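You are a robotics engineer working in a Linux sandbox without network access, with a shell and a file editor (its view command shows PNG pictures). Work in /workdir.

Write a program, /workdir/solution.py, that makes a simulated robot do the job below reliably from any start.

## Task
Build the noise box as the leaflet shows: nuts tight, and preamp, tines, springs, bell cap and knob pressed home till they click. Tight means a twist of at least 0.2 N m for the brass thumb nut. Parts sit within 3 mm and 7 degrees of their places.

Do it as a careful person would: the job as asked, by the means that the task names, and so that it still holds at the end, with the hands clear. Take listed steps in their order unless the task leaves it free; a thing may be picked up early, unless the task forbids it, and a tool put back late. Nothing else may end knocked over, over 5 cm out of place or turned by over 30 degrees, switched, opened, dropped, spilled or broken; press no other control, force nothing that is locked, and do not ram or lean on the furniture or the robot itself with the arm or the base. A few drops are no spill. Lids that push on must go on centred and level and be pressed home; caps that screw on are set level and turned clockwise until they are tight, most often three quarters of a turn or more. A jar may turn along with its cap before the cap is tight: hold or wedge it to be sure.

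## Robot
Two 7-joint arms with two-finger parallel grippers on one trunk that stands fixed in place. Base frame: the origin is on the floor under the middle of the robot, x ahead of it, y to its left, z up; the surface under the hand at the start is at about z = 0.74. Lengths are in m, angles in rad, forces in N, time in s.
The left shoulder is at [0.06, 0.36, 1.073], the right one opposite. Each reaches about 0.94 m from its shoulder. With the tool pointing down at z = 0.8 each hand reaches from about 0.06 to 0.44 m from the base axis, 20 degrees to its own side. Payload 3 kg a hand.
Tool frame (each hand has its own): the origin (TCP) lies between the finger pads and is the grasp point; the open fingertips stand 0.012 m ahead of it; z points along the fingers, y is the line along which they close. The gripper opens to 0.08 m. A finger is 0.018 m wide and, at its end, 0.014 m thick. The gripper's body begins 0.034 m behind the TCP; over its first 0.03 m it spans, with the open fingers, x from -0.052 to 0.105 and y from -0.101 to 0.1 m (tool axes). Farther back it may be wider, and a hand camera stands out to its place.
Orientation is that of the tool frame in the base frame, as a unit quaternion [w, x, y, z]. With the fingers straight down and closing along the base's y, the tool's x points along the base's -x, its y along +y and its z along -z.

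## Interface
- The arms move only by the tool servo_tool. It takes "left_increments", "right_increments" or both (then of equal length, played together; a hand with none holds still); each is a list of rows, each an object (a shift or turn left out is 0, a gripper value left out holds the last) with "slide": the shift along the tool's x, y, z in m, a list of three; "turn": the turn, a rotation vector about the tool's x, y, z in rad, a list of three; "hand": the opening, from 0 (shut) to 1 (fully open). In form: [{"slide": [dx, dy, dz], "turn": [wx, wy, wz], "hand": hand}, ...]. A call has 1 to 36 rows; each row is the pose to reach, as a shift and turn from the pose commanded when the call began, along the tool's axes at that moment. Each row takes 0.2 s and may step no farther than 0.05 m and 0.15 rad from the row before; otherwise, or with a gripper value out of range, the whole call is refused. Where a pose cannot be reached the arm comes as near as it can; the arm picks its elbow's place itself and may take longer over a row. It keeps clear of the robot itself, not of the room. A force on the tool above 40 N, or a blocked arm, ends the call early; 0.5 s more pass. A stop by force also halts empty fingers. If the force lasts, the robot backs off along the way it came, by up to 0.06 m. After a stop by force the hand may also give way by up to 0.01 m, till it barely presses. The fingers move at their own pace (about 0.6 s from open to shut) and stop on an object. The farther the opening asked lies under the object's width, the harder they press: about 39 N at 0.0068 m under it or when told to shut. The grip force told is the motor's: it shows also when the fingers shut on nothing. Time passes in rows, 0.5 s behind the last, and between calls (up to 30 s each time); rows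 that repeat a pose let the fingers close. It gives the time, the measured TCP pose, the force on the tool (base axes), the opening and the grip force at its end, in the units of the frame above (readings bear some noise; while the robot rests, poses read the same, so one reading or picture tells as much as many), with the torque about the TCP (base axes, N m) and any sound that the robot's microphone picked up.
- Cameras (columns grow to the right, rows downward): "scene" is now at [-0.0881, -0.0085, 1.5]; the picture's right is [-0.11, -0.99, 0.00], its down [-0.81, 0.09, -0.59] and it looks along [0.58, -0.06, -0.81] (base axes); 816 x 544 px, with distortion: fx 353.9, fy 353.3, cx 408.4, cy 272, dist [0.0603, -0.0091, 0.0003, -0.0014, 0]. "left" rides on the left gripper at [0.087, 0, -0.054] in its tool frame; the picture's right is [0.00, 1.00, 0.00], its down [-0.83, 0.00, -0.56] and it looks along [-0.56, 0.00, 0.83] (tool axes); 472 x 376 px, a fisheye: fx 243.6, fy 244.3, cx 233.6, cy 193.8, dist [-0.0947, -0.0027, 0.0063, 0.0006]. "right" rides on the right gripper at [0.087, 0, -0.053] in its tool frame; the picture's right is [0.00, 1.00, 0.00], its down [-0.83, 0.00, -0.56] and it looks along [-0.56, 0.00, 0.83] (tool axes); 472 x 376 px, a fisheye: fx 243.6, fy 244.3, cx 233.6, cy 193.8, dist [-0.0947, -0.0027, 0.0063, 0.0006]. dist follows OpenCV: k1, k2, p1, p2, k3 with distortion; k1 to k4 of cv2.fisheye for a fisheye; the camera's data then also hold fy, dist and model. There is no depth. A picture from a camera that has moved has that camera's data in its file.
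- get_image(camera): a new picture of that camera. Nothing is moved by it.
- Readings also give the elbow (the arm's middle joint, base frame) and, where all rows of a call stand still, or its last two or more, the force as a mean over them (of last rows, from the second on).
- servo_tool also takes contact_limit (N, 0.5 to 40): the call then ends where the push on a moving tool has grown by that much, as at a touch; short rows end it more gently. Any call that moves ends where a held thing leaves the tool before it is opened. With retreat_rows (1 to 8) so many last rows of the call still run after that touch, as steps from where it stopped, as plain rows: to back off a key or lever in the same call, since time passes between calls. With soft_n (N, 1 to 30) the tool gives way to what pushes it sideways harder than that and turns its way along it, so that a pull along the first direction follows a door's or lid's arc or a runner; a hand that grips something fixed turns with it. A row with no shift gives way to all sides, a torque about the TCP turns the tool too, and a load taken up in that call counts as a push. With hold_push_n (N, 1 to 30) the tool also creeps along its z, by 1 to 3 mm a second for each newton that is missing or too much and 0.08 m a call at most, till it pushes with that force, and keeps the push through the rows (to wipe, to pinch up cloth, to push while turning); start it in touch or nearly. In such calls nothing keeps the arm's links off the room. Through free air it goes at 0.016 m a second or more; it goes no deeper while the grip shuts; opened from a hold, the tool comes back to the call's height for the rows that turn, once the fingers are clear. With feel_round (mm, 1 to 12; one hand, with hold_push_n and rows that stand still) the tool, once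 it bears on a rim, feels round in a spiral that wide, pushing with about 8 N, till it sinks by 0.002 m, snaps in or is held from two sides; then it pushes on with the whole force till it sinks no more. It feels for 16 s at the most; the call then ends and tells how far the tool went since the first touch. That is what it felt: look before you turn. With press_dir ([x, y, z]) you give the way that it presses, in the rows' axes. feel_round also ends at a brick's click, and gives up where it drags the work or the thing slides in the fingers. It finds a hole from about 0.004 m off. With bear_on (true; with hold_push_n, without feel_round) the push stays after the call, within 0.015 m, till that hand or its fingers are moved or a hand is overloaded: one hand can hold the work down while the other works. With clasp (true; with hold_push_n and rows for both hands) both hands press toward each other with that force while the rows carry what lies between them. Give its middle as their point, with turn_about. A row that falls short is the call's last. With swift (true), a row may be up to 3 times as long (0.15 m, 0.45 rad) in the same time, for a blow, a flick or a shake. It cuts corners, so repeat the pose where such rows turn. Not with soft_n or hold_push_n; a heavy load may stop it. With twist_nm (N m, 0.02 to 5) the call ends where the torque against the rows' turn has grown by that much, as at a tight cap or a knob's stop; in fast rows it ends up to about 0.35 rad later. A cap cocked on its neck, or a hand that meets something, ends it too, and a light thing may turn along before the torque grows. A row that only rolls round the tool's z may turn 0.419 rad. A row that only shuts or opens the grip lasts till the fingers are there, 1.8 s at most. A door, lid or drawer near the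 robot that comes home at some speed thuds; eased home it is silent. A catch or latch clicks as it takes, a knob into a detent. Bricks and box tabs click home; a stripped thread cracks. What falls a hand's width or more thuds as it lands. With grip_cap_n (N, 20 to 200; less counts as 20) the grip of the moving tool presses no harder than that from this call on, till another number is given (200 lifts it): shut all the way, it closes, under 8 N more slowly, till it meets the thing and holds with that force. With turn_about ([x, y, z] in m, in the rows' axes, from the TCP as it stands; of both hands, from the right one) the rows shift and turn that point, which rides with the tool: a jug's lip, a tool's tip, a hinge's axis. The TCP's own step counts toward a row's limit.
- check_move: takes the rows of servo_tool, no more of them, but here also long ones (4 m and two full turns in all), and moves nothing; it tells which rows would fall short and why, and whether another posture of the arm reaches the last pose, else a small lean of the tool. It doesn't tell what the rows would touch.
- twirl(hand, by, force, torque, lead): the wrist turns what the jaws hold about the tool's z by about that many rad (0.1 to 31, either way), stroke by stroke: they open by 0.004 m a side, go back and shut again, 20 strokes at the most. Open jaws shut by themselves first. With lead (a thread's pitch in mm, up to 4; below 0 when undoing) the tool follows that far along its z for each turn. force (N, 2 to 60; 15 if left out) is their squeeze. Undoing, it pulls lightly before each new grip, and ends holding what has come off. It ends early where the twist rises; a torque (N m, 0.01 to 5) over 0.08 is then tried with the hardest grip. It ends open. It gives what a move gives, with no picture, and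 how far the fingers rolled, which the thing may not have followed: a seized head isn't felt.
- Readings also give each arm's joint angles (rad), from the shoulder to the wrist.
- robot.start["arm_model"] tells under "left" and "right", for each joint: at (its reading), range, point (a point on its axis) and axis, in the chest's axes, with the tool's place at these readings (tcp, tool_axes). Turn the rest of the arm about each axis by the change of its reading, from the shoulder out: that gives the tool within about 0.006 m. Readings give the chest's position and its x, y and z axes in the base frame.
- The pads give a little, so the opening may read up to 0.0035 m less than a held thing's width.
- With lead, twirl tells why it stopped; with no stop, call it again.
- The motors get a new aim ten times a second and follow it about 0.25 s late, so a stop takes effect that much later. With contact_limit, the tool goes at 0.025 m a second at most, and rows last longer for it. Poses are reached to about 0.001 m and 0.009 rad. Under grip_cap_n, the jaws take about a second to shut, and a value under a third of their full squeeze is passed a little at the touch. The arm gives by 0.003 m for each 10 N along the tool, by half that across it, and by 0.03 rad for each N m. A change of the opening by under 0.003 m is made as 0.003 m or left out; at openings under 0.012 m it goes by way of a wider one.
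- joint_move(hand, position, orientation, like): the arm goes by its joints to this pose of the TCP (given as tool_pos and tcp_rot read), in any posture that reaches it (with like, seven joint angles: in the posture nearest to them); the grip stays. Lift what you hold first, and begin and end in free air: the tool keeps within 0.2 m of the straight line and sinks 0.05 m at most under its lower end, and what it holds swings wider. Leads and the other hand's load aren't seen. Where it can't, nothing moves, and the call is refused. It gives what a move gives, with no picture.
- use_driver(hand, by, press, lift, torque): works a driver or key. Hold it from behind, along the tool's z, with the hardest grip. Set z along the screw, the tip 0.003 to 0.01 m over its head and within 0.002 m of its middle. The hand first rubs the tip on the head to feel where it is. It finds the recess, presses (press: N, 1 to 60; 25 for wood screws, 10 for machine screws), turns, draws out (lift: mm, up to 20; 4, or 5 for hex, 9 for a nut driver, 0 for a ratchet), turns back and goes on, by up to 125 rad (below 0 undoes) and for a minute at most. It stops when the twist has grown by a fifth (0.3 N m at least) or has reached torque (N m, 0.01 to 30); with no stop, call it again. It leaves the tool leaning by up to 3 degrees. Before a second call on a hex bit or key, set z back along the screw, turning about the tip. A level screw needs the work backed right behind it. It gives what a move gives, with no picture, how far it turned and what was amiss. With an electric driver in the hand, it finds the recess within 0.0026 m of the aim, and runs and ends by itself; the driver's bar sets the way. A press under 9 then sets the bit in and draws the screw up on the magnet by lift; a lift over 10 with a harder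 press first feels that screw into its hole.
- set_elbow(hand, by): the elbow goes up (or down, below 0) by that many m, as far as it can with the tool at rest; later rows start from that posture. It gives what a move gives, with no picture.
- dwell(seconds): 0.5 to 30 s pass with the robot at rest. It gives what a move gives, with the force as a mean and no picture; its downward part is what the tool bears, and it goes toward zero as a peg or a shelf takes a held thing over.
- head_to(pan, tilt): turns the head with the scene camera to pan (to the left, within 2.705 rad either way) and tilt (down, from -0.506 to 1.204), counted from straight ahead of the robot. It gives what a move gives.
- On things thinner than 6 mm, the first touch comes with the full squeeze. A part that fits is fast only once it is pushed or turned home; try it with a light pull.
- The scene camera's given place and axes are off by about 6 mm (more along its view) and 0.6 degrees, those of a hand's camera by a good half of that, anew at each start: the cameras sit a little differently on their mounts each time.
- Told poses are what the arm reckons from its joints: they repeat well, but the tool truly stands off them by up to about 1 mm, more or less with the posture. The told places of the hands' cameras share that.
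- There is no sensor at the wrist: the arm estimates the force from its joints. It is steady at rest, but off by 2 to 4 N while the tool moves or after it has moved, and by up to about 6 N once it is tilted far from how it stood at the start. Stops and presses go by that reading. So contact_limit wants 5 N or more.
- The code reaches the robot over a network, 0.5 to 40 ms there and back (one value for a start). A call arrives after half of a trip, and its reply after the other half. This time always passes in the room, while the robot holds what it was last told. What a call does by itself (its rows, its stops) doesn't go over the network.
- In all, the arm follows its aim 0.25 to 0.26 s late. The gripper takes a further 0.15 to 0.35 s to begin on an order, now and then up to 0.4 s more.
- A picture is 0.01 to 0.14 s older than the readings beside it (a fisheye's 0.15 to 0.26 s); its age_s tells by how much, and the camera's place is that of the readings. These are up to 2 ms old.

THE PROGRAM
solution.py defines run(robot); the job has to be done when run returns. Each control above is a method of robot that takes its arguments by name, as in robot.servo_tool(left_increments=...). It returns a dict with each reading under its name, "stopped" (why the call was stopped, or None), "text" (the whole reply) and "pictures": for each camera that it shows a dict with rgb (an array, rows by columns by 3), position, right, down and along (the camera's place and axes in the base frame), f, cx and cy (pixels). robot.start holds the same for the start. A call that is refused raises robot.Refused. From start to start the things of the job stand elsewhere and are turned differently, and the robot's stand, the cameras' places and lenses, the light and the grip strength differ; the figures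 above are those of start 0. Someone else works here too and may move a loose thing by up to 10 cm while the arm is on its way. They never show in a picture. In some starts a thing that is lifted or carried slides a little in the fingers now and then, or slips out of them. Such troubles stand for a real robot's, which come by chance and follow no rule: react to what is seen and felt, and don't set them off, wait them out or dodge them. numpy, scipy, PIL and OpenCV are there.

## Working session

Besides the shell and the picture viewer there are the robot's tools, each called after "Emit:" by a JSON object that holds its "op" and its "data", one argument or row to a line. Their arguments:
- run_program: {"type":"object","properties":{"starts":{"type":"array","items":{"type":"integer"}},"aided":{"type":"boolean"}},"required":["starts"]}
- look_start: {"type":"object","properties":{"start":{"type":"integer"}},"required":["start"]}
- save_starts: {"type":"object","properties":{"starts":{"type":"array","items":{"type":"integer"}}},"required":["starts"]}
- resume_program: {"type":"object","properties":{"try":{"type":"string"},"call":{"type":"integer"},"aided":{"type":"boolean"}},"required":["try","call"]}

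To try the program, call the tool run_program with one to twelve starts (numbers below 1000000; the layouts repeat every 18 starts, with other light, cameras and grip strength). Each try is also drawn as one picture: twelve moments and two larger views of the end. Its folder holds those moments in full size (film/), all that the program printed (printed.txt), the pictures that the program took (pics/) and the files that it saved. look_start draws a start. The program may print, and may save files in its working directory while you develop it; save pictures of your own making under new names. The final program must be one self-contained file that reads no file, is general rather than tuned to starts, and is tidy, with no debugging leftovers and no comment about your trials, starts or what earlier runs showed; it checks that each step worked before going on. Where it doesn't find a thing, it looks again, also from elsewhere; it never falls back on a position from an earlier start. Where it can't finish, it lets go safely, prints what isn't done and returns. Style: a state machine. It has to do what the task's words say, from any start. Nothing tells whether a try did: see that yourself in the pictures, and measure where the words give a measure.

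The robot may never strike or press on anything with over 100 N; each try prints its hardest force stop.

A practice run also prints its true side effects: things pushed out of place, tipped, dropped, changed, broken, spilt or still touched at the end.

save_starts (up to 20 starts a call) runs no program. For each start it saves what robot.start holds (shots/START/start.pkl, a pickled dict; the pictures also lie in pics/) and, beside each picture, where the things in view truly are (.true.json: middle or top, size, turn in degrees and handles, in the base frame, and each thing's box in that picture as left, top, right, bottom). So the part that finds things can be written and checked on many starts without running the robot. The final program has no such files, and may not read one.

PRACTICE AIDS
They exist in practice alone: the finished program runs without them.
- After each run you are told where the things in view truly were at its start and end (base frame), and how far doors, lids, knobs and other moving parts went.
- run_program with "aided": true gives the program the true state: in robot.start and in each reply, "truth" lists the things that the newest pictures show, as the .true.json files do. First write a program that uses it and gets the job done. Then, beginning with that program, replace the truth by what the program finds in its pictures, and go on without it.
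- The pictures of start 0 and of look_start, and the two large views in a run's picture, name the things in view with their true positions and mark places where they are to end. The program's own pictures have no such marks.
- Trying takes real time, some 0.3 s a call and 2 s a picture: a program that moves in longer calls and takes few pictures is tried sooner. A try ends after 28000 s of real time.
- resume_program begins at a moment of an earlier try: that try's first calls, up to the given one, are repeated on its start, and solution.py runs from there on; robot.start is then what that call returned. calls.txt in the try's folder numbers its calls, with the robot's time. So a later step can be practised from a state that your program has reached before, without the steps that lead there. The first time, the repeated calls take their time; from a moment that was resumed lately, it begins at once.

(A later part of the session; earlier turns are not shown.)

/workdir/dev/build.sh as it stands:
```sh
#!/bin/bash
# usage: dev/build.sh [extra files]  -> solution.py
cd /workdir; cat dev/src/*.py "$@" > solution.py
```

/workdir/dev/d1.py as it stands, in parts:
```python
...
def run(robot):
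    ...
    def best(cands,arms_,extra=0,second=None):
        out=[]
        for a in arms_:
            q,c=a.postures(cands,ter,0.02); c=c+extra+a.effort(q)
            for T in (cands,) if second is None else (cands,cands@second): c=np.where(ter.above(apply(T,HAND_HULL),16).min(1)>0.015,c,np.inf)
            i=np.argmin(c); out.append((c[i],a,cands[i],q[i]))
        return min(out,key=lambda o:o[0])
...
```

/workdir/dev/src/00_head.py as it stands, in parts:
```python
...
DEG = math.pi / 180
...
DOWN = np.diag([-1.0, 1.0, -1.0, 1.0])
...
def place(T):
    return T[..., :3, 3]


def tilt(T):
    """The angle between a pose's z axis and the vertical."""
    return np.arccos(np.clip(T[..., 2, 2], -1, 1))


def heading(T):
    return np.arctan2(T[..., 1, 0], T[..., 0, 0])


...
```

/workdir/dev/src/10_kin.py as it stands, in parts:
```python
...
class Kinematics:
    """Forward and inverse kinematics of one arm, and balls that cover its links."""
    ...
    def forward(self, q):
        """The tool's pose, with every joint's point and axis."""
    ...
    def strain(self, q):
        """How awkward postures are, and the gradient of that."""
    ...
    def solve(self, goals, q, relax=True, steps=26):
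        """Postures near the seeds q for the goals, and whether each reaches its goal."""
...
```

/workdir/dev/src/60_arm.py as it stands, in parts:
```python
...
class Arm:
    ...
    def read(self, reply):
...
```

Emit:
{"op": "run_program", "data": {
  "starts": [108,109,110,111,112,113,114,115,116],
  "aided": true
}}

```text
start 108: the program ran to its end; ended at 102 s after 104 calls; force stops 0; side effects: none; picture: runs/013_start108/film.png
truly, at the start (base frame, m): teal microphone puck middle [0.29, 0.179, 0.761], turned 25.0 degrees; block battery middle [0.318, 0.125, 0.757], turned -5.0 degrees; soundboard middle [0.526, 0.152, 0.776], turned 161.0 degrees; copper bell middle [0.376, -0.413, 0.758], turned 14.0 degrees; green preamp block middle [0.28, -0.034, 0.758], turned 116.0 degrees; brass thumb nut middle [0.285, -0.204, 0.756], turned -92.0 degrees; brass thumb nut middle [0.622, -0.058, 0.747], turned 118.0 degrees; brass thumb nut middle [0.289, -0.411, 0.756], turned 64.0 degrees; brass thumb nut middle [0.312, -0.364, 0.756], turned -102.0 degrees; coil spring middle [0.633, -0.252, 0.75], turned 131.0 degrees; coil spring middle [0.465, -0.383, 0.778], turned -89.0 degrees; coil spring middle [0.465, -0.441, 0.778], turned -89.0 degrees; red tine middle [0.547, -0.43, 0.809], turned -95.0 degrees; orange tine middle [0.547, -0.31, 0.804], turned -92.0 degrees; yellow tine middle [0.547, -0.51, 0.799], turned -89.0 degrees; green tine middle [0.547, -0.35, 0.794], turned -94.0 degrees
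truly, at the end (base frame, m): teal microphone puck middle [0.29, 0.179, 0.761], turned 25.0 degrees; block battery middle [0.318, 0.125, 0.757], turned -5.0 degrees; soundboard middle [0.526, 0.152, 0.776], turned 161.0 degrees; copper bell middle [0.376, -0.413, 0.758], turned 14.0 degrees; green preamp block middle [0.28, -0.034, 0.758], turned 116.0 degrees; brass thumb nut middle [0.285, -0.204, 0.756], turned -92.0 degrees; brass thumb nut middle [0.622, -0.058, 0.747], turned 118.0 degrees; brass thumb nut middle [0.289, -0.411, 0.756], turned 64.0 degrees; brass thumb nut middle [0.312, -0.364, 0.756], turned -102.0 degrees; coil spring middle [0.633, -0.252, 0.75], turned 131.0 degrees; coil spring middle [0.465, -0.383, 0.778], turned -89.0 degrees; coil spring middle [0.465, -0.441, 0.778], turned -89.0 degrees; red tine middle [0.547, -0.43, 0.809], turned -95.0 degrees; orange tine middle [0.547, -0.31, 0.804], turned -92.0 degrees; yellow tine middle [0.547, -0.51, 0.799], turned -89.0 degrees; green tine middle [0.547, -0.35, 0.794], turned -94.0 degrees

start 109: the program ran to its end; ended at 111 s after 101 calls; force stops 0; side effects: none; picture: runs/013_start109/film.png
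truly, at the start (base frame, m): teal microphone puck middle [0.444, -0.166, 0.761], turned 106.0 degrees; block battery middle [0.541, 0.089, 0.757], turned -6.0 degrees; soundboard middle [0.65, 0.078, 0.778], turned -91.0 degrees; copper bell middle [0.452, -0.43, 0.758], turned -37.0 degrees; green preamp block middle [0.428, -0.036, 0.758], turned -59.0 degrees; brass thumb nut middle [0.466, 0.196, 0.756], turned 162.0 degrees; brass thumb nut middle [0.791, -0.118, 0.747], turned 35.0 degrees; brass thumb nut middle [0.418, 0.071, 0.752], turned -163.0 degrees; brass thumb nut middle [0.754, -0.355, 0.749], turned -159.0 degrees; coil spring middle [0.72, -0.633, 0.749], turned 101.0 degrees; coil spring middle [0.615, -0.433, 0.778], turned -89.0 degrees; coil spring middle [0.615, -0.491, 0.778], turned -89.0 degrees; red tine middle [0.697, -0.48, 0.809], turned -95.0 degrees; orange tine middle [0.697, -0.36, 0.804], turned -92.0 degrees; yellow tine middle [0.697, -0.56, 0.799], turned -89.0 degrees; green tine middle [0.697, -0.4, 0.794], turned -94.0 degrees
truly, at the end (base frame, m): teal microphone puck middle [0.444, -0.166, 0.761], turned 106.0 degrees; block battery middle [0.541, 0.089, 0.757], turned -6.0 degrees; soundboard middle [0.65, 0.078, 0.778], turned -91.0 degrees; copper bell middle [0.452, -0.43, 0.758], turned -37.0 degrees; green preamp block middle [0.428, -0.036, 0.758], turned -59.0 degrees; brass thumb nut middle [0.466, 0.196, 0.756], turned 162.0 degrees; brass thumb nut middle [0.791, -0.118, 0.747], turned 35.0 degrees; brass thumb nut middle [0.418, 0.071, 0.752], turned -163.0 degrees; brass thumb nut middle [0.754, -0.355, 0.749], turned -159.0 degrees; coil spring middle [0.72, -0.633, 0.749], turned 101.0 degrees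; coil spring middle [0.615, -0.433, 0.778], turned -89.0 degrees; coil spring middle [0.615, -0.491, 0.778], turned -89.0 degrees; red tine middle [0.697, -0.48, 0.809], turned -95.0 degrees; orange tine middle [0.697, -0.36, 0.804], turned -92.0 degrees; yellow tine middle [0.697, -0.56, 0.799], turned -89.0 degrees; green tine middle [0.697, -0.4, 0.794], turned -94.0 degrees

start 110: the program ran to its end; ended at 106 s after 106 calls; force stops 0; side effects: none; picture: runs/013_start110/film.png
truly, at the start (base frame, m): teal microphone puck middle [0.4, 0.088, 0.761], turned -93.0 degrees; block battery middle [0.468, 0.293, 0.757], turned -30.0 degrees; soundboard middle [0.612, 0.232, 0.778], turned 107.0 degrees; copper bell middle [0.389, -0.288, 0.758], turned -121.0 degrees; green preamp block middle [0.396, -0.094, 0.758], turned 30.0 degrees; brass thumb nut middle [0.382, -0.017, 0.756], turned 86.0 degrees; brass thumb nut middle [0.363, -0.159, 0.752], turned 89.0 degrees; brass thumb nut middle [0.728, -0.258, 0.747], turned 146.0 degrees; brass thumb nut middle [0.454, -0.394, 0.756], turned -12.0 degrees; coil spring middle [0.656, -0.523, 0.749], turned -106.0 degrees; coil spring middle [0.565, -0.333, 0.778], turned -89.0 degrees; coil spring middle [0.565, -0.391, 0.778], turned -89.0 degrees; red tine middle [0.647, -0.38, 0.809], turned -95.0 degrees; orange tine middle [0.647, -0.26, 0.804], turned -92.0 degrees; yellow tine middle [0.647, -0.46, 0.799], turned -89.0 degrees; green tine middle [0.647, -0.3, 0.794], turned -94.0 degrees
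truly, at the end (base frame, m): teal microphone puck middle [0.4, 0.088, 0.761], turned -93.0 degrees; block battery middle [0.468, 0.293, 0.757], turned -30.0 degrees; soundboard middle [0.612, 0.232, 0.778], turned 107.0 degrees; copper bell middle [0.389, -0.288, 0.758], turned -121.0 degrees; green preamp block middle [0.396, -0.094, 0.758], turned 30.0 degrees; brass thumb nut middle [0.382, -0.017, 0.756], turned 86.0 degrees; brass thumb nut middle [0.363, -0.159, 0.752], turned 89.0 degrees; brass thumb nut middle [0.728, -0.258, 0.747], turned 146.0 degrees; brass thumb nut middle [0.454, -0.394, 0.756], turned -12.0 degrees; coil spring middle [0.656, -0.523, 0.749], turned -106.0 degrees; coil spring middle [0.565, -0.333, 0.778], turned -89.0 degrees; coil spring middle [0.565, -0.391, 0.778], turned -89.0 degrees; red tine middle [0.647, -0.38, 0.809], turned -95.0 degrees; orange tine middle [0.647, -0.26, 0.804], turned -92.0 degrees; yellow tine middle [0.647, -0.46, 0.799], turned -89.0 degrees; green tine middle [0.647, -0.3, 0.794], turned -94.0 degrees

start 111: the program crashed; ended at 100 s after 101 calls; force stops 0; side effects: none; picture: runs/013_start111/film.png
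truly, at the start (base frame, m): teal microphone puck middle [0.446, 0.256, 0.761], turned -173.0 degrees; block battery middle [0.433, 0.202, 0.757], turned -171.0 degrees; soundboard middle [0.635, 0.201, 0.778], turned -117.0 degrees; copper bell middle [0.73, -0.214, 0.749], turned 41.0 degrees; green preamp block middle [0.382, 0.045, 0.758], turned 83.0 degrees; brass thumb nut middle [0.366, -0.078, 0.751], turned 150.0 degrees; brass thumb nut middle [0.461, -0.332, 0.756], turned -22.0 degrees; brass thumb nut middle [0.364, -0.234, 0.749], turned 43.0 degrees; brass thumb nut middle [0.366, -0.309, 0.749], turned -20.0 degrees; coil spring middle [0.474, -0.525, 0.759], turned -24.0 degrees; coil spring middle [0.565, -0.383, 0.778], turned -89.0 degrees; coil spring middle [0.565, -0.441, 0.778], turned -89.0 degrees; red tine middle [0.647, -0.43, 0.809], turned -95.0 degrees; orange tine middle [0.647, -0.31, 0.804], turned -92.0 degrees; yellow tine middle [0.647, -0.51, 0.799], turned -89.0 degrees; green tine middle [0.647, -0.35, 0.794], turned -94.0 degrees
truly, at the end (base frame, m): teal microphone puck middle [0.446, 0.256, 0.761], turned -173.0 degrees; block battery middle [0.433, 0.202, 0.757], turned -171.0 degrees; soundboard middle [0.635, 0.201, 0.778], turned -117.0 degrees; copper bell middle [0.73, -0.214, 0.749], turned 41.0 degrees; green preamp block middle [0.382, 0.045, 0.758], turned 83.0 degrees; brass thumb nut middle [0.366, -0.078, 0.751], turned 150.0 degrees; brass thumb nut middle [0.461, -0.332, 0.756], turned -22.0 degrees; brass thumb nut middle [0.364, -0.234, 0.749], turned 43.0 degrees; brass thumb nut middle [0.366, -0.309, 0.749], turned -20.0 degrees; coil spring middle [0.474, -0.525, 0.759], turned -24.0 degrees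; coil spring middle [0.565, -0.383, 0.778], turned -89.0 degrees; coil spring middle [0.565, -0.441, 0.778], turned -89.0 degrees; red tine middle [0.647, -0.43, 0.809], turned -95.0 degrees; orange tine middle [0.647, -0.31, 0.804], turned -92.0 degrees; yellow tine middle [0.647, -0.51, 0.799], turned -89.0 degrees; green tine middle [0.647, -0.35, 0.794], turned -94.0 degrees
teal microphone puck trouble the right arm falls short
leaflet trouble the right arm finds no way
Traceback (most recent call last):
  File "solution.py", line 792, in run
    for a in (L,R): a.park(ter)
                    ~~~~~~^^^^^
  File "solution.py", line 736, in park
    self.travel(self.kinematics.forward(self.parking[None])[0][0], self.parking, terrain)
    ~~~~~~~~~~~^^^^^^^^^^^^^^^^^^^^^^^^^^^^^^^^^^^^^^^^^^^^^^^^^^^^^^^^^^^^^^^^^^^^^^^^^^
  File "solution.py", line 732, in travel
    raise Trouble(f"the {self.side} arm finds no way")
<run_path>.Trouble: the right arm finds no way

start 112: the program ran to its end; ended at 122 s after 105 calls; force stops 0; side effects: none; picture: runs/013_start112/film.png
truly, at the start (base frame, m): teal microphone puck middle [0.462, -0.092, 0.757], turned 180.0 degrees; block battery middle [0.495, 0.092, 0.757], turned 176.0 degrees; soundboard middle [0.7, 0.078, 0.778], turned -91.0 degrees; copper bell middle [0.516, -0.55, 0.758], turned 137.0 degrees; green preamp block middle [0.57, 0.174, 0.758], turned 113.0 degrees; brass thumb nut middle [0.815, -0.237, 0.747], turned -176.0 degrees; brass thumb nut middle [0.583, 0.063, 0.756], turned 67.0 degrees; brass thumb nut middle [0.492, -0.257, 0.756], turned -157.0 degrees; brass thumb nut middle [0.813, -0.424, 0.747], turned 162.0 degrees; coil spring middle [0.442,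 -0.497, 0.749], turned 75.0 degrees; coil spring middle [0.665, -0.433, 0.778], turned -89.0 degrees; coil spring middle [0.665, -0.491, 0.778], turned -89.0 degrees; red tine middle [0.747, -0.48, 0.809], turned -95.0 degrees; orange tine middle [0.747, -0.36, 0.804], turned -92.0 degrees; yellow tine middle [0.747, -0.56, 0.799], turned -89.0 degrees; green tine middle [0.747, -0.4, 0.794], turned -94.0 degrees
truly, at the end (base frame, m): teal microphone puck middle [0.462, -0.092, 0.757], turned 180.0 degrees; block battery middle [0.495, 0.092, 0.757], turned 176.0 degrees; soundboard middle [0.7, 0.078, 0.778], turned -91.0 degrees; copper bell middle [0.516, -0.55, 0.758], turned 137.0 degrees; green preamp block middle [0.57, 0.174, 0.758], turned 113.0 degrees; brass thumb nut middle [0.815, -0.237, 0.747], turned -176.0 degrees; brass thumb nut middle [0.583, 0.063, 0.756], turned 67.0 degrees; brass thumb nut middle [0.492, -0.257, 0.756], turned -157.0 degrees; brass thumb nut middle [0.813, -0.424, 0.747], turned 162.0 degrees; coil spring middle [0.442, -0.497, 0.749], turned 75.0 degrees; coil spring middle [0.665, -0.433, 0.778], turned -89.0 degrees; coil spring middle [0.665, -0.491, 0.778], turned -89.0 degrees; red tine middle [0.747, -0.48, 0.809], turned -95.0 degrees; orange tine middle [0.747, -0.36, 0.804], turned -92.0 degrees; yellow tine middle [0.747, -0.56, 0.799], turned -89.0 degrees; green tine middle [0.747, -0.4, 0.794], turned -94.0 degrees

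start 113: the program crashed; ended at 92 s after 72 calls; force stops 0; side effects: pressed on leaflet ledge0 with the arm or base; picture: runs/013_start113/film.png
truly, at the start (base frame, m): teal microphone puck middle [0.253, 0.199, 0.752], turned 91.0 degrees; block battery middle [0.314, 0.241, 0.757], turned 67.0 degrees; soundboard middle [0.483, 0.266, 0.778], turned 67.0 degrees; copper bell middle [0.293, -0.467, 0.758], turned 130.0 degrees; green preamp block middle [0.27, -0.036, 0.757], turned -62.0 degrees; brass thumb nut middle [0.441, -0.281, 0.756], turned 72.0 degrees; brass thumb nut middle [0.25, -0.325, 0.747], turned 150.0 degrees; brass thumb nut middle [0.298, -0.379, 0.756], turned -5.0 degrees; brass thumb nut middle [0.265, -0.117, 0.749], turned 23.0 degrees; coil spring middle [0.294, -0.196, 0.759], turned 17.0 degrees; coil spring middle [0.465, -0.333, 0.778], turned -89.0 degrees; coil spring middle [0.465, -0.391, 0.778], turned -89.0 degrees; red tine middle [0.547, -0.38, 0.809], turned -95.0 degrees; orange tine middle [0.547, -0.26, 0.804], turned -92.0 degrees; yellow tine middle [0.547, -0.46, 0.799], turned -89.0 degrees; green tine middle [0.547, -0.3, 0.794], turned -94.0 degrees
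truly, at the end (base frame, m): teal microphone puck middle [0.253, 0.199, 0.752], turned 91.0 degrees; block battery middle [0.314, 0.241, 0.757], turned 67.0 degrees; soundboard middle [0.483, 0.266, 0.778], turned 67.0 degrees; copper bell middle [0.293, -0.467, 0.758], turned 130.0 degrees; green preamp block middle [0.27, -0.036, 0.757], turned -62.0 degrees; brass thumb nut middle [0.441, -0.281, 0.756], turned 72.0 degrees; brass thumb nut middle [0.25, -0.325, 0.747], turned 150.0 degrees; brass thumb nut middle [0.298, -0.379, 0.756], turned -5.0 degrees; brass thumb nut middle [0.265, -0.117, 0.749], turned 23.0 degrees; coil spring middle [0.294, -0.196, 0.759], turned 17.0 degrees; coil spring middle [0.465, -0.333, 0.778], turned -89.0 degrees; coil spring middle [0.465, -0.391, 0.778], turned -89.0 degrees; red tine middle [0.547, -0.38, 0.809], turned -95.0 degrees; orange tine middle [0.547, -0.26, 0.804], turned -92.0 degrees; yellow tine middle [0.547, -0.46, 0.799], turned -89.0 degrees; green tine middle [0.547, -0.3, 0.794], turned -94.0 degrees
t hand): the arm was blocked (forearm on something outside); the commanded pose is now the measured one
brass thumb nut trouble stopped in row 2 (right hand): the arm was blocked (forearm on something outside); the commanded pose is now the measured one
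brass thumb nut trouble stopped in row 1 (right hand): the arm was blocked (forearm on something outside); the commanded pose is now the measured one
coil spring trouble stopped in row 1 (right hand): the arm was blocked (forearm on something outside); the commanded pose is now the measured one
brass thumb nut trouble stopped in row 1 (right hand): the arm was blocked (forearm on something outside); the commanded pose is now the measured one
green preamp block trouble stopped in row 1 (right hand): the arm was blocked (forearm on something outside); the commanded pose is now the measured one
teal microphone puck trouble stopped in row 1 (right hand): the arm was blocked (forearm on something outside); the commanded pose is now the measured one
block battery trouble stopped in row 1 (right hand): the arm was blocked (forearm on something outside); the commanded pose is now the measured one
soundboard trouble stopped in row 1 (right hand): the arm was blocked (forearm on something outside); the commanded pose is now the measured one
leaflet trouble stopped in row 1 (right hand): the arm was blocked (forearm on something outside); the commanded pose is now the measured one
Traceback (most recent call last):
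  File "solution.py", line 792, in run
    for a in (L,R): a.park(ter)
                    ~~~~~~^^^^^
  File "solution.py", line 736, in park
    self.travel(self.kinematics.forward(self.parking[None])[0][0], self.parking, terrain)
    ~~~~~~~~~~~^^^^^^^^^^^^^^^^^^^^^^^^^^^^^^^^^^^^^^^^^^^^^^^^^^^^^^^^^^^^^^^^^^^^^^^^^^
  File "solution.py", line 724, in travel
    self.rise(rise)
    ~~~~~~~~~^^^^^^
  File "solution.py", line 648, in rise
    self.go(along(Z, height) @ self.tool, **options)
    ~~~~~~~^^^^^^^^^^^^^^^^^^^^^^^^^^^^^^^^^^^^^^^^^
  File "solution.py", line 645, in go
    raise Trouble(self.stopped or f"the {self.side} arm falls short")
<run_path>.Trouble: stopped in row 1 (right hand): the arm was blocked (forearm on something outside); the commanded pose is now the measured one

start 114: the program ran to its end; ended at 102 s after 100 calls; force stops 0; side effects: none; picture: runs/013_start114/film.png
truly, at the start (base frame, m): teal microphone puck middle [0.349, 0.128, 0.761], turned 127.0 degrees; block battery middle [0.314, 0.015, 0.754], turned 80.0 degrees; soundboard middle [0.6, 0.229, 0.777], turned 14.0 degrees; copper bell middle [0.426, -0.427, 0.758], turned -109.0 degrees; green preamp block middle [0.358, 0.225, 0.758], turned -17.0 degrees; brass thumb nut middle [0.712, 0.028, 0.747], turned 128.0 degrees; brass thumb nut middle [0.495, -0.284, 0.756], turned 137.0 degrees; brass thumb nut middle [0.327, -0.089, 0.756], turned 104.0 degrees; brass thumb nut middle [0.354, -0.316, 0.756], turned 45.0 degrees; coil spring middle [0.659, -0.033, 0.755], turned 37.0 degrees; coil spring middle [0.515, -0.333, 0.778], turned -89.0 degrees; coil spring middle [0.515, -0.391, 0.778], turned -89.0 degrees; red tine middle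 [0.597, -0.38, 0.809], turned -95.0 degrees; orange tine middle [0.597, -0.26, 0.804], turned -92.0 degrees; yellow tine middle [0.597, -0.46, 0.799], turned -89.0 degrees; green tine middle [0.597, -0.3, 0.794], turned -94.0 degrees
truly, at the end (base frame, m): teal microphone puck middle [0.349, 0.128, 0.761], turned 127.0 degrees; block battery middle [0.314, 0.015, 0.754], turned 80.0 degrees; soundboard middle [0.6, 0.229, 0.777], turned 14.0 degrees; copper bell middle [0.426, -0.427, 0.758], turned -109.0 degrees; green preamp block middle [0.358, 0.225, 0.758], turned -17.0 degrees; brass thumb nut middle [0.712, 0.028, 0.747], turned 128.0 degrees; brass thumb nut middle [0.495, -0.284, 0.756], turned 137.0 degrees; brass thumb nut middle [0.327, -0.089, 0.756], turned 104.0 degrees; brass thumb nut middle [0.354, -0.316, 0.756], turned 45.0 degrees; coil spring middle [0.659, -0.033, 0.755], turned 37.0 degrees; coil spring middle [0.515, -0.333, 0.778], turned -89.0 degrees; coil spring middle [0.515, -0.391, 0.778], turned -89.0 degrees; red tine middle [0.597, -0.38, 0.809], turned -95.0 degrees; orange tine middle [0.597, -0.26, 0.804], turned -92.0 degrees; yellow tine middle [0.597, -0.46, 0.799], turned -89.0 degrees; green tine middle [0.597, -0.3, 0.794], turned -94.0 degrees

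start 115: the program crashed; ended at 84 s after 85 calls; force stops 0; side effects: none; picture: runs/013_start115/film.png
truly, at the start (base frame, m): teal microphone puck middle [0.355, 0.261, 0.752], turned -28.0 degrees; block battery middle [0.395, 0.032, 0.757], turned 16.0 degrees; soundboard middle [0.625, 0.252, 0.778], turned -152.0 degrees; copper bell middle [0.471, -0.51, 0.754], turned 51.0 degrees; green preamp block middle [0.433, 0.291, 0.758], turned 8.0 degrees; brass thumb nut middle [0.363, 0.159, 0.749], turned -121.0 degrees; brass thumb nut middle [0.35, -0.036, 0.747], turned 12.0 degrees; brass thumb nut middle [0.416, -0.035, 0.756], turned 51.0 degrees; brass thumb nut middle [0.378, 0.099, 0.756], turned -34.0 degrees; coil spring middle [0.69, -0.504, 0.749], turned -79.0 degrees; coil spring middle [0.565, -0.333, 0.778], turned -89.0 degrees; coil spring middle [0.565, -0.391, 0.778], turned -89.0 degrees; red tine middle [0.647, -0.38, 0.809], turned -95.0 degrees; orange tine middle [0.647, -0.26, 0.804], turned -92.0 degrees; yellow tine middle [0.647, -0.46, 0.799], turned -89.0 degrees; green tine middle [0.647, -0.3, 0.794], turned -94.0 degrees
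truly, at the end (base frame, m): teal microphone puck middle [0.355, 0.261, 0.752], turned -28.0 degrees; block battery middle [0.395, 0.032, 0.757], turned 16.0 degrees; soundboard middle [0.625, 0.252, 0.778], turned -152.0 degrees; copper bell middle [0.471, -0.51, 0.754], turned 51.0 degrees; green preamp block middle [0.433, 0.291, 0.758], turned 8.0 degrees; brass thumb nut middle [0.363, 0.159, 0.749], turned -121.0 degrees; brass thumb nut middle [0.35, -0.036, 0.747], turned 12.0 degrees; brass thumb nut middle [0.416, -0.035, 0.756], turned 51.0 degrees; brass thumb nut middle [0.378, 0.099, 0.756], turned -34.0 degrees; coil spring middle [0.69, -0.504, 0.749], turned -79.0 degrees; coil spring middle [0.565, -0.333, 0.778], turned -89.0 degrees; coil spring middle [0.565, -0.391, 0.778], turned -89.0 degrees; red tine middle [0.647, -0.38, 0.809], turned -95.0 degrees; orange tine middle [0.647, -0.26, 0.804], turned -92.0 degrees; yellow tine middle [0.647, -0.46, 0.799], turned -89.0 degrees; green tine middle [0.647, -0.3, 0.794], turned -94.0 degrees
copper bell trouble the right arm finds no way
soundboard trouble the right arm falls short
teal microphone puck trouble the right arm finds no way
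green preamp block trouble the right arm finds no way
leaflet trouble the right arm finds no way
Traceback (most recent call last):
  File "solution.py", line 792, in run
    for a in (L,R): a.park(ter)
                    ~~~~~~^^^^^
  File "solution.py", line 736, in park
    self.travel(self.kinematics.forward(self.parking[None])[0][0], self.parking, terrain)
    ~~~~~~~~~~~^^^^^^^^^^^^^^^^^^^^^^^^^^^^^^^^^^^^^^^^^^^^^^^^^^^^^^^^^^^^^^^^^^^^^^^^^^
  File "solution.py", line 732, in travel
    raise Trouble(f"the {self.side} arm finds no way")
<run_path>.Trouble: the right arm finds no way

start 116: the program ran to its end; ended at 95 s after 101 calls; force stops 0; side effects: none; picture: runs/013_start116/film.png
truly, at the start (base frame, m): teal microphone puck middle [0.361, -0.22, 0.757], turned 171.0 degrees; block battery middle [0.412, 0.3, 0.757], turned -145.0 degrees; soundboard middle [0.6, 0.178, 0.778], turned -91.0 degrees; copper bell middle [0.408, -0.294, 0.758], turned 96.0 degrees; green preamp block middle [0.394, 0.156, 0.758], turned 16.0 degrees; brass thumb nut middle [0.39, -0.131, 0.756], turned 92.0 degrees; brass thumb nut middle [0.349, -0.035, 0.747], turned 158.0 degrees; brass thumb nut middle [0.704, -0.181, 0.749], turned 42.0 degrees; brass thumb nut middle [0.353, 0.082, 0.747], turned -99.0 degrees; coil spring middle [0.758, -0.15, 0.749], turned 159.0 degrees; coil spring middle [0.565, -0.333, 0.778], turned -89.0 degrees; coil spring middle [0.565, -0.391, 0.778], turned -89.0 degrees; red tine middle [0.647, -0.38, 0.809], turned -95.0 degrees; orange tine middle [0.647, -0.26, 0.804], turned -92.0 degrees; yellow tine middle [0.647, -0.46, 0.799], turned -89.0 degrees; green tine middle [0.647, -0.3, 0.794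], turned -94.0 degrees
truly, at the end (base frame, m): teal microphone puck middle [0.361, -0.22, 0.757], turned 171.0 degrees; block battery middle [0.412, 0.3, 0.757], turned -145.0 degrees; soundboard middle [0.6, 0.178, 0.778], turned -91.0 degrees; copper bell middle [0.408, -0.294, 0.758], turned 96.0 degrees; green preamp block middle [0.394, 0.156, 0.758], turned 16.0 degrees; brass thumb nut middle [0.39, -0.131, 0.756], turned 92.0 degrees; brass thumb nut middle [0.349, -0.035, 0.747], turned 158.0 degrees; brass thumb nut middle [0.704, -0.181, 0.749], turned 42.0 degrees; brass thumb nut middle [0.353, 0.082, 0.747], turned -99.0 degrees; coil spring middle [0.758, -0.15, 0.749], turned 159.0 degrees; coil spring middle [0.565, -0.333, 0.778], turned -89.0 degrees; coil spring middle [0.565, -0.391, 0.778], turned -89.0 degrees; red tine middle [0.647, -0.38, 0.809], turned -95.0 degrees; orange tine middle [0.647, -0.26, 0.804], turned -92.0 degrees; yellow tine middle [0.647, -0.46, 0.799], turned -89.0 degrees; green tine middle [0.647, -0.3, 0.794], turned -94.0 degrees
```

```bash
cd /workdir && for s in 111 113 115; do echo == $s; head -c 900 runs/013_start$s/printed.txt; done; echo; sed -n 1,200p runs/013_start113/calls.txt | cut -c1-200 | sed -n 48,64p
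```

```text
== 111
teal microphone puck trouble the right arm falls short
leaflet trouble the right arm finds no way
Traceback (most recent call last):
  File "solution.py", line 792, in run
    for a in (L,R): a.park(ter)
                    ~~~~~~^^^^^
  File "solution.py", line 736, in park
    self.travel(self.kinematics.forward(self.parking[None])[0][0], self.parking, terrain)
    ~~~~~~~~~~~^^^^^^^^^^^^^^^^^^^^^^^^^^^^^^^^^^^^^^^^^^^^^^^^^^^^^^^^^^^^^^^^^^^^^^^^^^
  File "solution.py", line 732, in travel
    raise Trouble(f"the {self.side} arm finds no way")
<run_path>.Trouble: the right arm finds no way
== 113
brass thumb nut trouble stopped in row 4 (right hand): the arm was blocked (forearm on something outside); the commanded pose is now the measured one
coil spring trouble stopped in row 2 (right hand): the arm was blocked (forearm on something outside); the commanded pose is now the measured one
brass thumb nut trouble stopped in row 2 (right hand): the arm was blocked (forearm on something outside); the commanded pose is now the measured one
brass thumb nut trouble stopped in row 1 (right hand): the arm was blocked (forearm on something outside); the commanded pose is now the measured one
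coil spring trouble stopped in row 1 (right hand): the arm was blocked (forearm on something outside); the commanded pose is now the measured one
brass thumb nut trouble stopped in row 1 (right hand): the arm was blocked (forearm on something outside); the commanded pose is now the measured one
green pr== 115
copper bell trouble the right arm finds no way
soundboard trouble the right arm falls short
teal microphone puck trouble the right arm finds no way
green preamp block trouble the right arm finds no way
leaflet trouble the right arm finds no way
Traceback (most recent call last):
  File "solution.py", line 792, in run
    for a in (L,R): a.park(ter)
                    ~~~~~~^^^^^
  File "solution.py", line 736, in park
    self.travel(self.kinematics.forward(self.parking[None])[0][0], self.parking, terrain)
    ~~~~~~~~~~~^^^^^^^^^^^^^^^^^^^^^^^^^^^^^^^^^^^^^^^^^^^^^^^^^^^^^^^^^^^^^^^^^^^^^^^^^^
  File "solution.py", line 732, in travel
    raise Trouble(f"the {self.side} ar
48 55.3 s joint_move
49 56.0 s servo_tool
50 56.0 s get_image
51 57.4 s servo_tool
52 57.5 s get_image
53 58.5 s servo_tool
54 60.5 s joint_move
55 60.5 s get_image
56 62.6 s servo_tool
57 62.7 s get_image
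58 65.7 s joint_move
59 66.5 s servo_tool
60 66.5 s get_image
61 69.8 s servo_tool
62 71.3 s servo_tool
63 72.6 s servo_tool
64 74.8 s servo_tool
```

View /workdir/runs/013_start113/film.png

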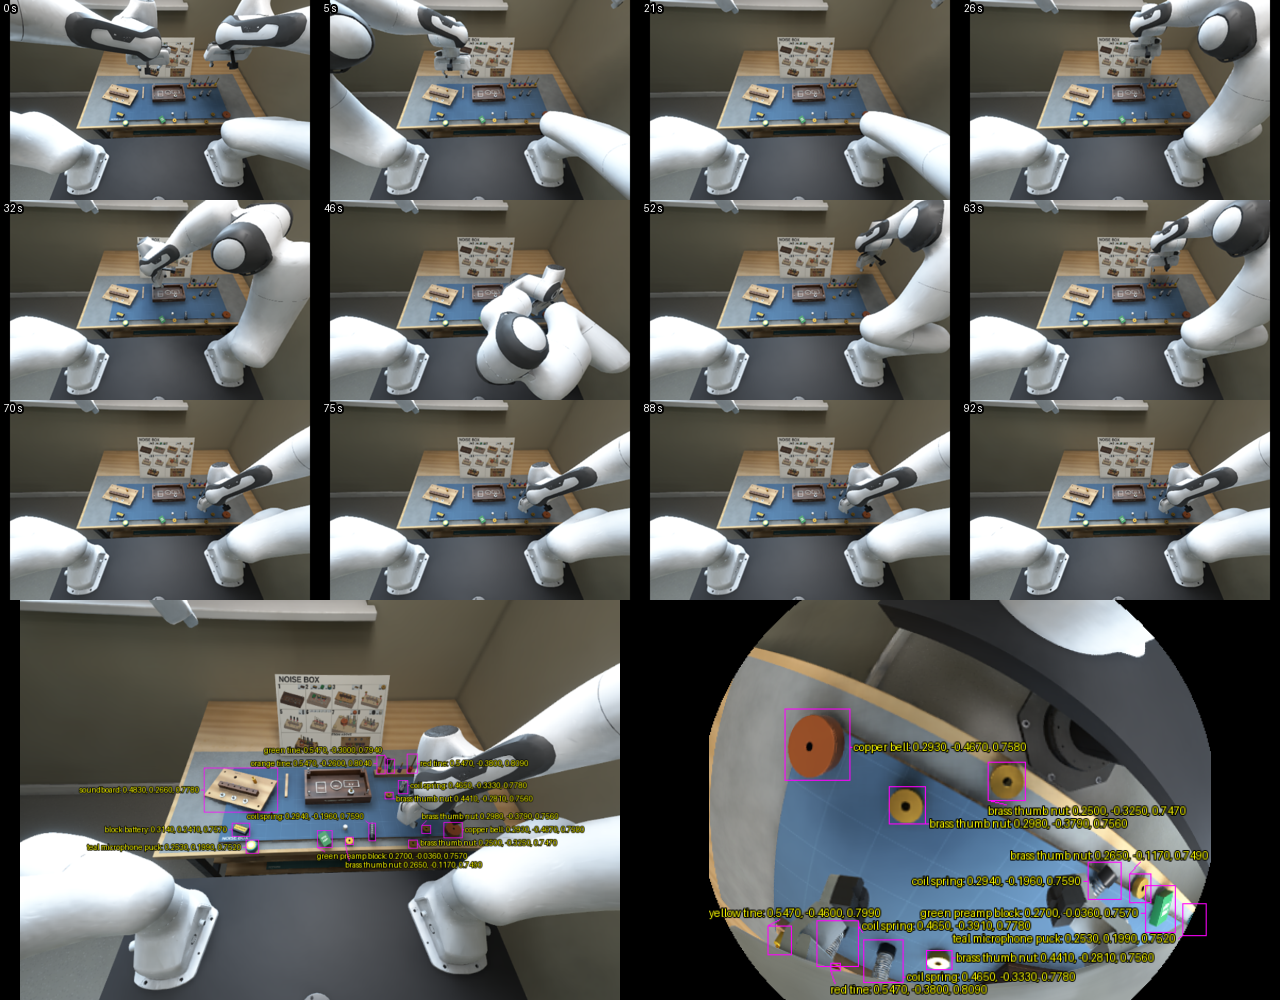

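```bash
cd /workdir && cat > dev/lib.py <<'E'
# loads the program's sources as a module for offline work
import sys,types,glob,pickle,os
def load(extra=()):
    m=types.ModuleType('sol'); sys.modules['sol']=m
    for f in sorted(glob.glob('/workdir/dev/src/*.py'))+list(extra):
        exec(compile(open(f).read(),f,'exec'),m.__dict__)
    return m
sol=load(); globals().update({k:v for k,v in sol.__dict__.items() if not k.startswith('__')})
np.set_printoptions(precision=3,suppress=True,linewidth=170)
def logs(run): return pickle.load(open(f'/workdir/runs/{run}/log.pkl','rb'))
def start(n): return pickle.load(open(f'/workdir/shots/{n%18}/start.pkl','rb'))
def save(name,rgb): cv2.imwrite('/workdir/tmp/'+name,np.ascontiguousarray(np.clip(rgb,0,255).astype(np.uint8)[...,::-1]))
def tile(ims,c,name):
    ims=list(ims); h=max(i.shape[0] for i in ims); w=max(i.shape[1] for i in ims)
    ims=[np.pad(i,((0,h-i.shape[0]),(0,w-i.shape[1]),(0,0))) for i in ims]
    while len(ims)%c: ims.append(ims[0]*0)
    save(name,np.vstack([np.hstack(ims[k:k+c]) for k in range(0,len(ims),c)]))
def big(im,f): return cv2.resize(np.ascontiguousarray(im),None,fx=f,fy=f,interpolation=cv2.INTER_CUBIC)
E
cd dev && python3 - <<'E'
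from lib import *
for s in (113,111,115):
    L=logs(f'013_start{s}'); K=Kinematics(start(s),'right'); print(s,len(L))
    for l in L[-9:]:
        if l['side']=='right':
            T,p,_=K.forward(l['q'][None]); print(l['tag'][:10].ljust(10),l['q'].round(2),'tcp',place(l['tool']),'elbow',p[0,3],'wrist',p[0,5],'yaw %.0f tilt %.0f'%(heading(l['tool']@DOWN)/DEG,tilt(l['tool']@DOWN)/DEG))
print(K.low,K.high,K.shoulder)
E
ls ../runs/013_start113/film
```

```text
113 25
copper bel [-0.42 -0.1  -0.02  2.84 -0.4   0.59 -0.62] tcp [ 0.349 -0.515  0.857] elbow [ 0.104 -0.382  1.396] wrist [ 0.31  -0.479  1.075] yaw 30 tilt 15
copper bel [-1.03 -1.22  1.54  3.03  1.22  1.26 -1.35] tcp [ 0.279 -0.396  0.856] elbow [-0.022 -0.064  1.183] wrist [ 0.265 -0.302  1.06 ] yaw 30 tilt 15
yellow tin [-0.18  0.37 -0.04  2.01 -0.2   0.96 -0.62] tcp [ 0.601 -0.508  0.899] elbow [ 0.247 -0.398  1.338] wrist [ 0.562 -0.472  1.117] yaw 30 tilt 15
yellow tin [-0.06  0.17  0.04  2.32 -0.18  0.9  -0.41] tcp [ 0.532 -0.388  0.897] elbow [ 0.193 -0.365  1.371] wrist [ 0.494 -0.369  1.118] yaw 30 tilt 15
coil sprin [-0.15  0.14 -0.06  2.41 -0.07  0.84 -0.16] tcp [ 0.489 -0.462  0.877] elbow [ 0.185 -0.384  1.374] wrist [ 0.459 -0.447  1.1  ] yaw -0 tilt 15
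coil sprin [0.01 0.12 0.08 2.44 0.01 0.84 0.08] tcp [ 0.488 -0.32   0.877] elbow [ 0.18  -0.352  1.377] wrist [ 0.457 -0.326  1.1  ] yaw -0 tilt 15
red tine   [-0.12  0.27 -0.04  2.12 -0.04  1.01 -0.14] tcp [ 0.571 -0.449  0.908] elbow [ 0.223 -0.383  1.355] wrist [ 0.541 -0.437  1.131] yaw 0 tilt 15
red tine   [0.03 0.26 0.06 2.14 0.   1.   0.09] tcp [ 0.57  -0.311  0.908] elbow [ 0.221 -0.35   1.357] wrist [ 0.539 -0.318  1.13 ] yaw -0 tilt 15
brass thum [-0.12 -0.15 -0.06  2.9  -0.31  0.62 -0.43] tcp [ 0.353 -0.427  0.855] elbow [ 0.093 -0.369  1.398] wrist [ 0.314 -0.407  1.076] yaw 30 tilt 15
111 43
brass thum [ 0.65  0.25 -0.01  2.35 -0.14  0.78 -0.29] tcp [ 0.438 -0.092  0.85 ] elbow [ 0.187 -0.264  1.358] wrist [ 0.402 -0.104  1.071] yaw 60 tilt 15
brass thum [ 0.79  0.17  0.13  2.47 -0.08  0.76 -0.05] tcp [ 0.317 -0.022  0.85 ] elbow [ 0.147 -0.256  1.37 ] wrist [ 0.297 -0.047  1.073] yaw 60 tilt 15
green prea [ 0.88  0.49 -0.02  1.93 -0.2   0.93 -0.56] tcp [0.452 0.069 0.857] elbow [ 0.202 -0.189  1.312] wrist [0.406 0.051 1.076] yaw 90 tilt 15
green prea [ 1.    0.31  0.07  2.23 -0.2   0.84 -0.34] tcp [0.313 0.069 0.857] elbow [ 0.15  -0.21   1.349] wrist [0.282 0.042 1.077] yaw 90 tilt 15
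soundboard [ 0.71  0.82 -0.01  1.19  0.01  1.13  0.18] tcp [0.637 0.132 0.931] elbow [ 0.278 -0.172  1.228] wrist [0.569 0.076 1.137] yaw 30 tilt 0
soundboard [ 0.85  1.    0.01  0.88 -0.01  1.27  0.34] tcp [0.576 0.237 0.933] elbow [ 0.264 -0.126  1.175] wrist [0.519 0.171 1.14 ] yaw 30 tilt 0
block batt [ 0.9   0.91  0.    1.19 -0.04  1.3  -0.13] tcp [0.505 0.188 0.856] elbow [ 0.247 -0.125  1.201] wrist [0.479 0.168 1.079] yaw 60 tilt 15
block batt [ 1.04  0.88  0.06  1.25 -0.04  1.28  0.05] tcp [0.385 0.257 0.857] elbow [ 0.205 -0.102  1.211] wrist [0.373 0.228 1.079] yaw 60 tilt 15
teal micro [ 0.89  0.96 -0.01  1.1   0.1   1.34  0.32] tcp [0.501 0.207 0.861] elbow [ 0.252 -0.122  1.188] wrist [0.491 0.171 1.082] yaw 30 tilt 15
115 37
brass thum [ 0.66  0.39 -0.    2.11 -0.12  0.89 -0.31] tcp [ 0.489 -0.05   0.855] elbow [ 0.216 -0.241  1.334] wrist [ 0.452 -0.061  1.077] yaw 60 tilt 15
brass thum [ 0.8   0.31  0.1   2.24 -0.1   0.85 -0.07] tcp [0.367 0.02  0.854] elbow [ 0.175 -0.23   1.349] wrist [ 0.345 -0.003  1.077] yaw 60 tilt 15
block batt [ 0.77  0.45 -0.    2.   -0.09  0.95 -0.22] tcp [0.467 0.017 0.856] elbow [ 0.213 -0.212  1.321] wrist [0.435 0.002 1.078] yaw 60 tilt 15
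block batt [ 0.92  0.4   0.09  2.08 -0.07  0.92  0.01] tcp [0.346 0.088 0.857] elbow [ 0.175 -0.198  1.332] wrist [0.33  0.061 1.08 ] yaw 60 tilt 15
brass thum [ 0.86  0.55 -0.    1.84 -0.06  1.02 -0.15] tcp [0.45  0.084 0.855] elbow [ 0.213 -0.181  1.3  ] wrist [0.424 0.064 1.078] yaw 60 tilt 15
brass thum [ 1.01  0.52  0.08  1.88 -0.04  1.    0.07] tcp [0.33  0.154 0.855] elbow [ 0.176 -0.162  1.306] wrist [0.318 0.124 1.078] yaw 60 tilt 15
brass thum [ 0.94  0.66  0.    1.66 -0.04  1.08 -0.09] tcp [0.435 0.144 0.848] elbow [ 0.214 -0.151  1.272] wrist [0.414 0.121 1.071] yaw 60 tilt 15
brass thum [ 1.08  0.66  0.08  1.66 -0.03  1.08  0.12] tcp [0.315 0.214 0.848] elbow [ 0.176 -0.128  1.272] wrist [0.307 0.183 1.071] yaw 60 tilt 15
soundboard [ 0.82  0.86 -0.02  1.12  0.02  1.16  0.8 ] tcp [0.592 0.192 0.932] elbow [ 0.262 -0.147  1.217] wrist [0.529 0.13  1.139] yaw -0 tilt 0
[-2.862 -1.728 -2.862  0.105 -2.862 -0.576 -3.648] [2.862 1.728 2.862 3.037 2.862 3.124 2.077] [ 0.06  -0.36   1.073]
00_0s.png
01_5s.png
02_21s.png
03_26s.png
04_32s.png
05_46s.png
06_52s.png
07_63s.png
08_70s.png
09_75s.png
10_88s.png
11_92s.png
```

```bash
cd /workdir
python3 - <<'E'
s=open('dev/d1.py').read()
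s=s.replace("""            for T in (cands,)""","""            c=np.where((q[:,3]<2.8)&(q[:,3]>1.15),c,np.inf)
            if second is not None:
                q2,ok=a.kinematics.solve(cands@second,q,False,12); c=np.where(ok&(q2[:,3]<2.8)&(q2[:,3]>1.15),c+a.kinematics.strain(q2)[0],np.inf)
            for T in (cands,)""")
open('dev/d1.py','w').write(s)
E
dev/build.sh dev/d1.py; cd tmp && python3 ../dev/fake.py 5 9 10 11 12 13 14 15 16 17
```

```text
start 5 moves 60 6.0s
start 9 moves 58 5.8s
start 10 moves 56 5.4s
start 11 moves 61 6.5s
start 12 moves 53 6.2s
start 13 moves 56 6.3s
start 14 moves 62 6.6s
start 15 moves 57 5.5s
start 16 moves 56 6.3s
start 17 moves 58 5.6s
```

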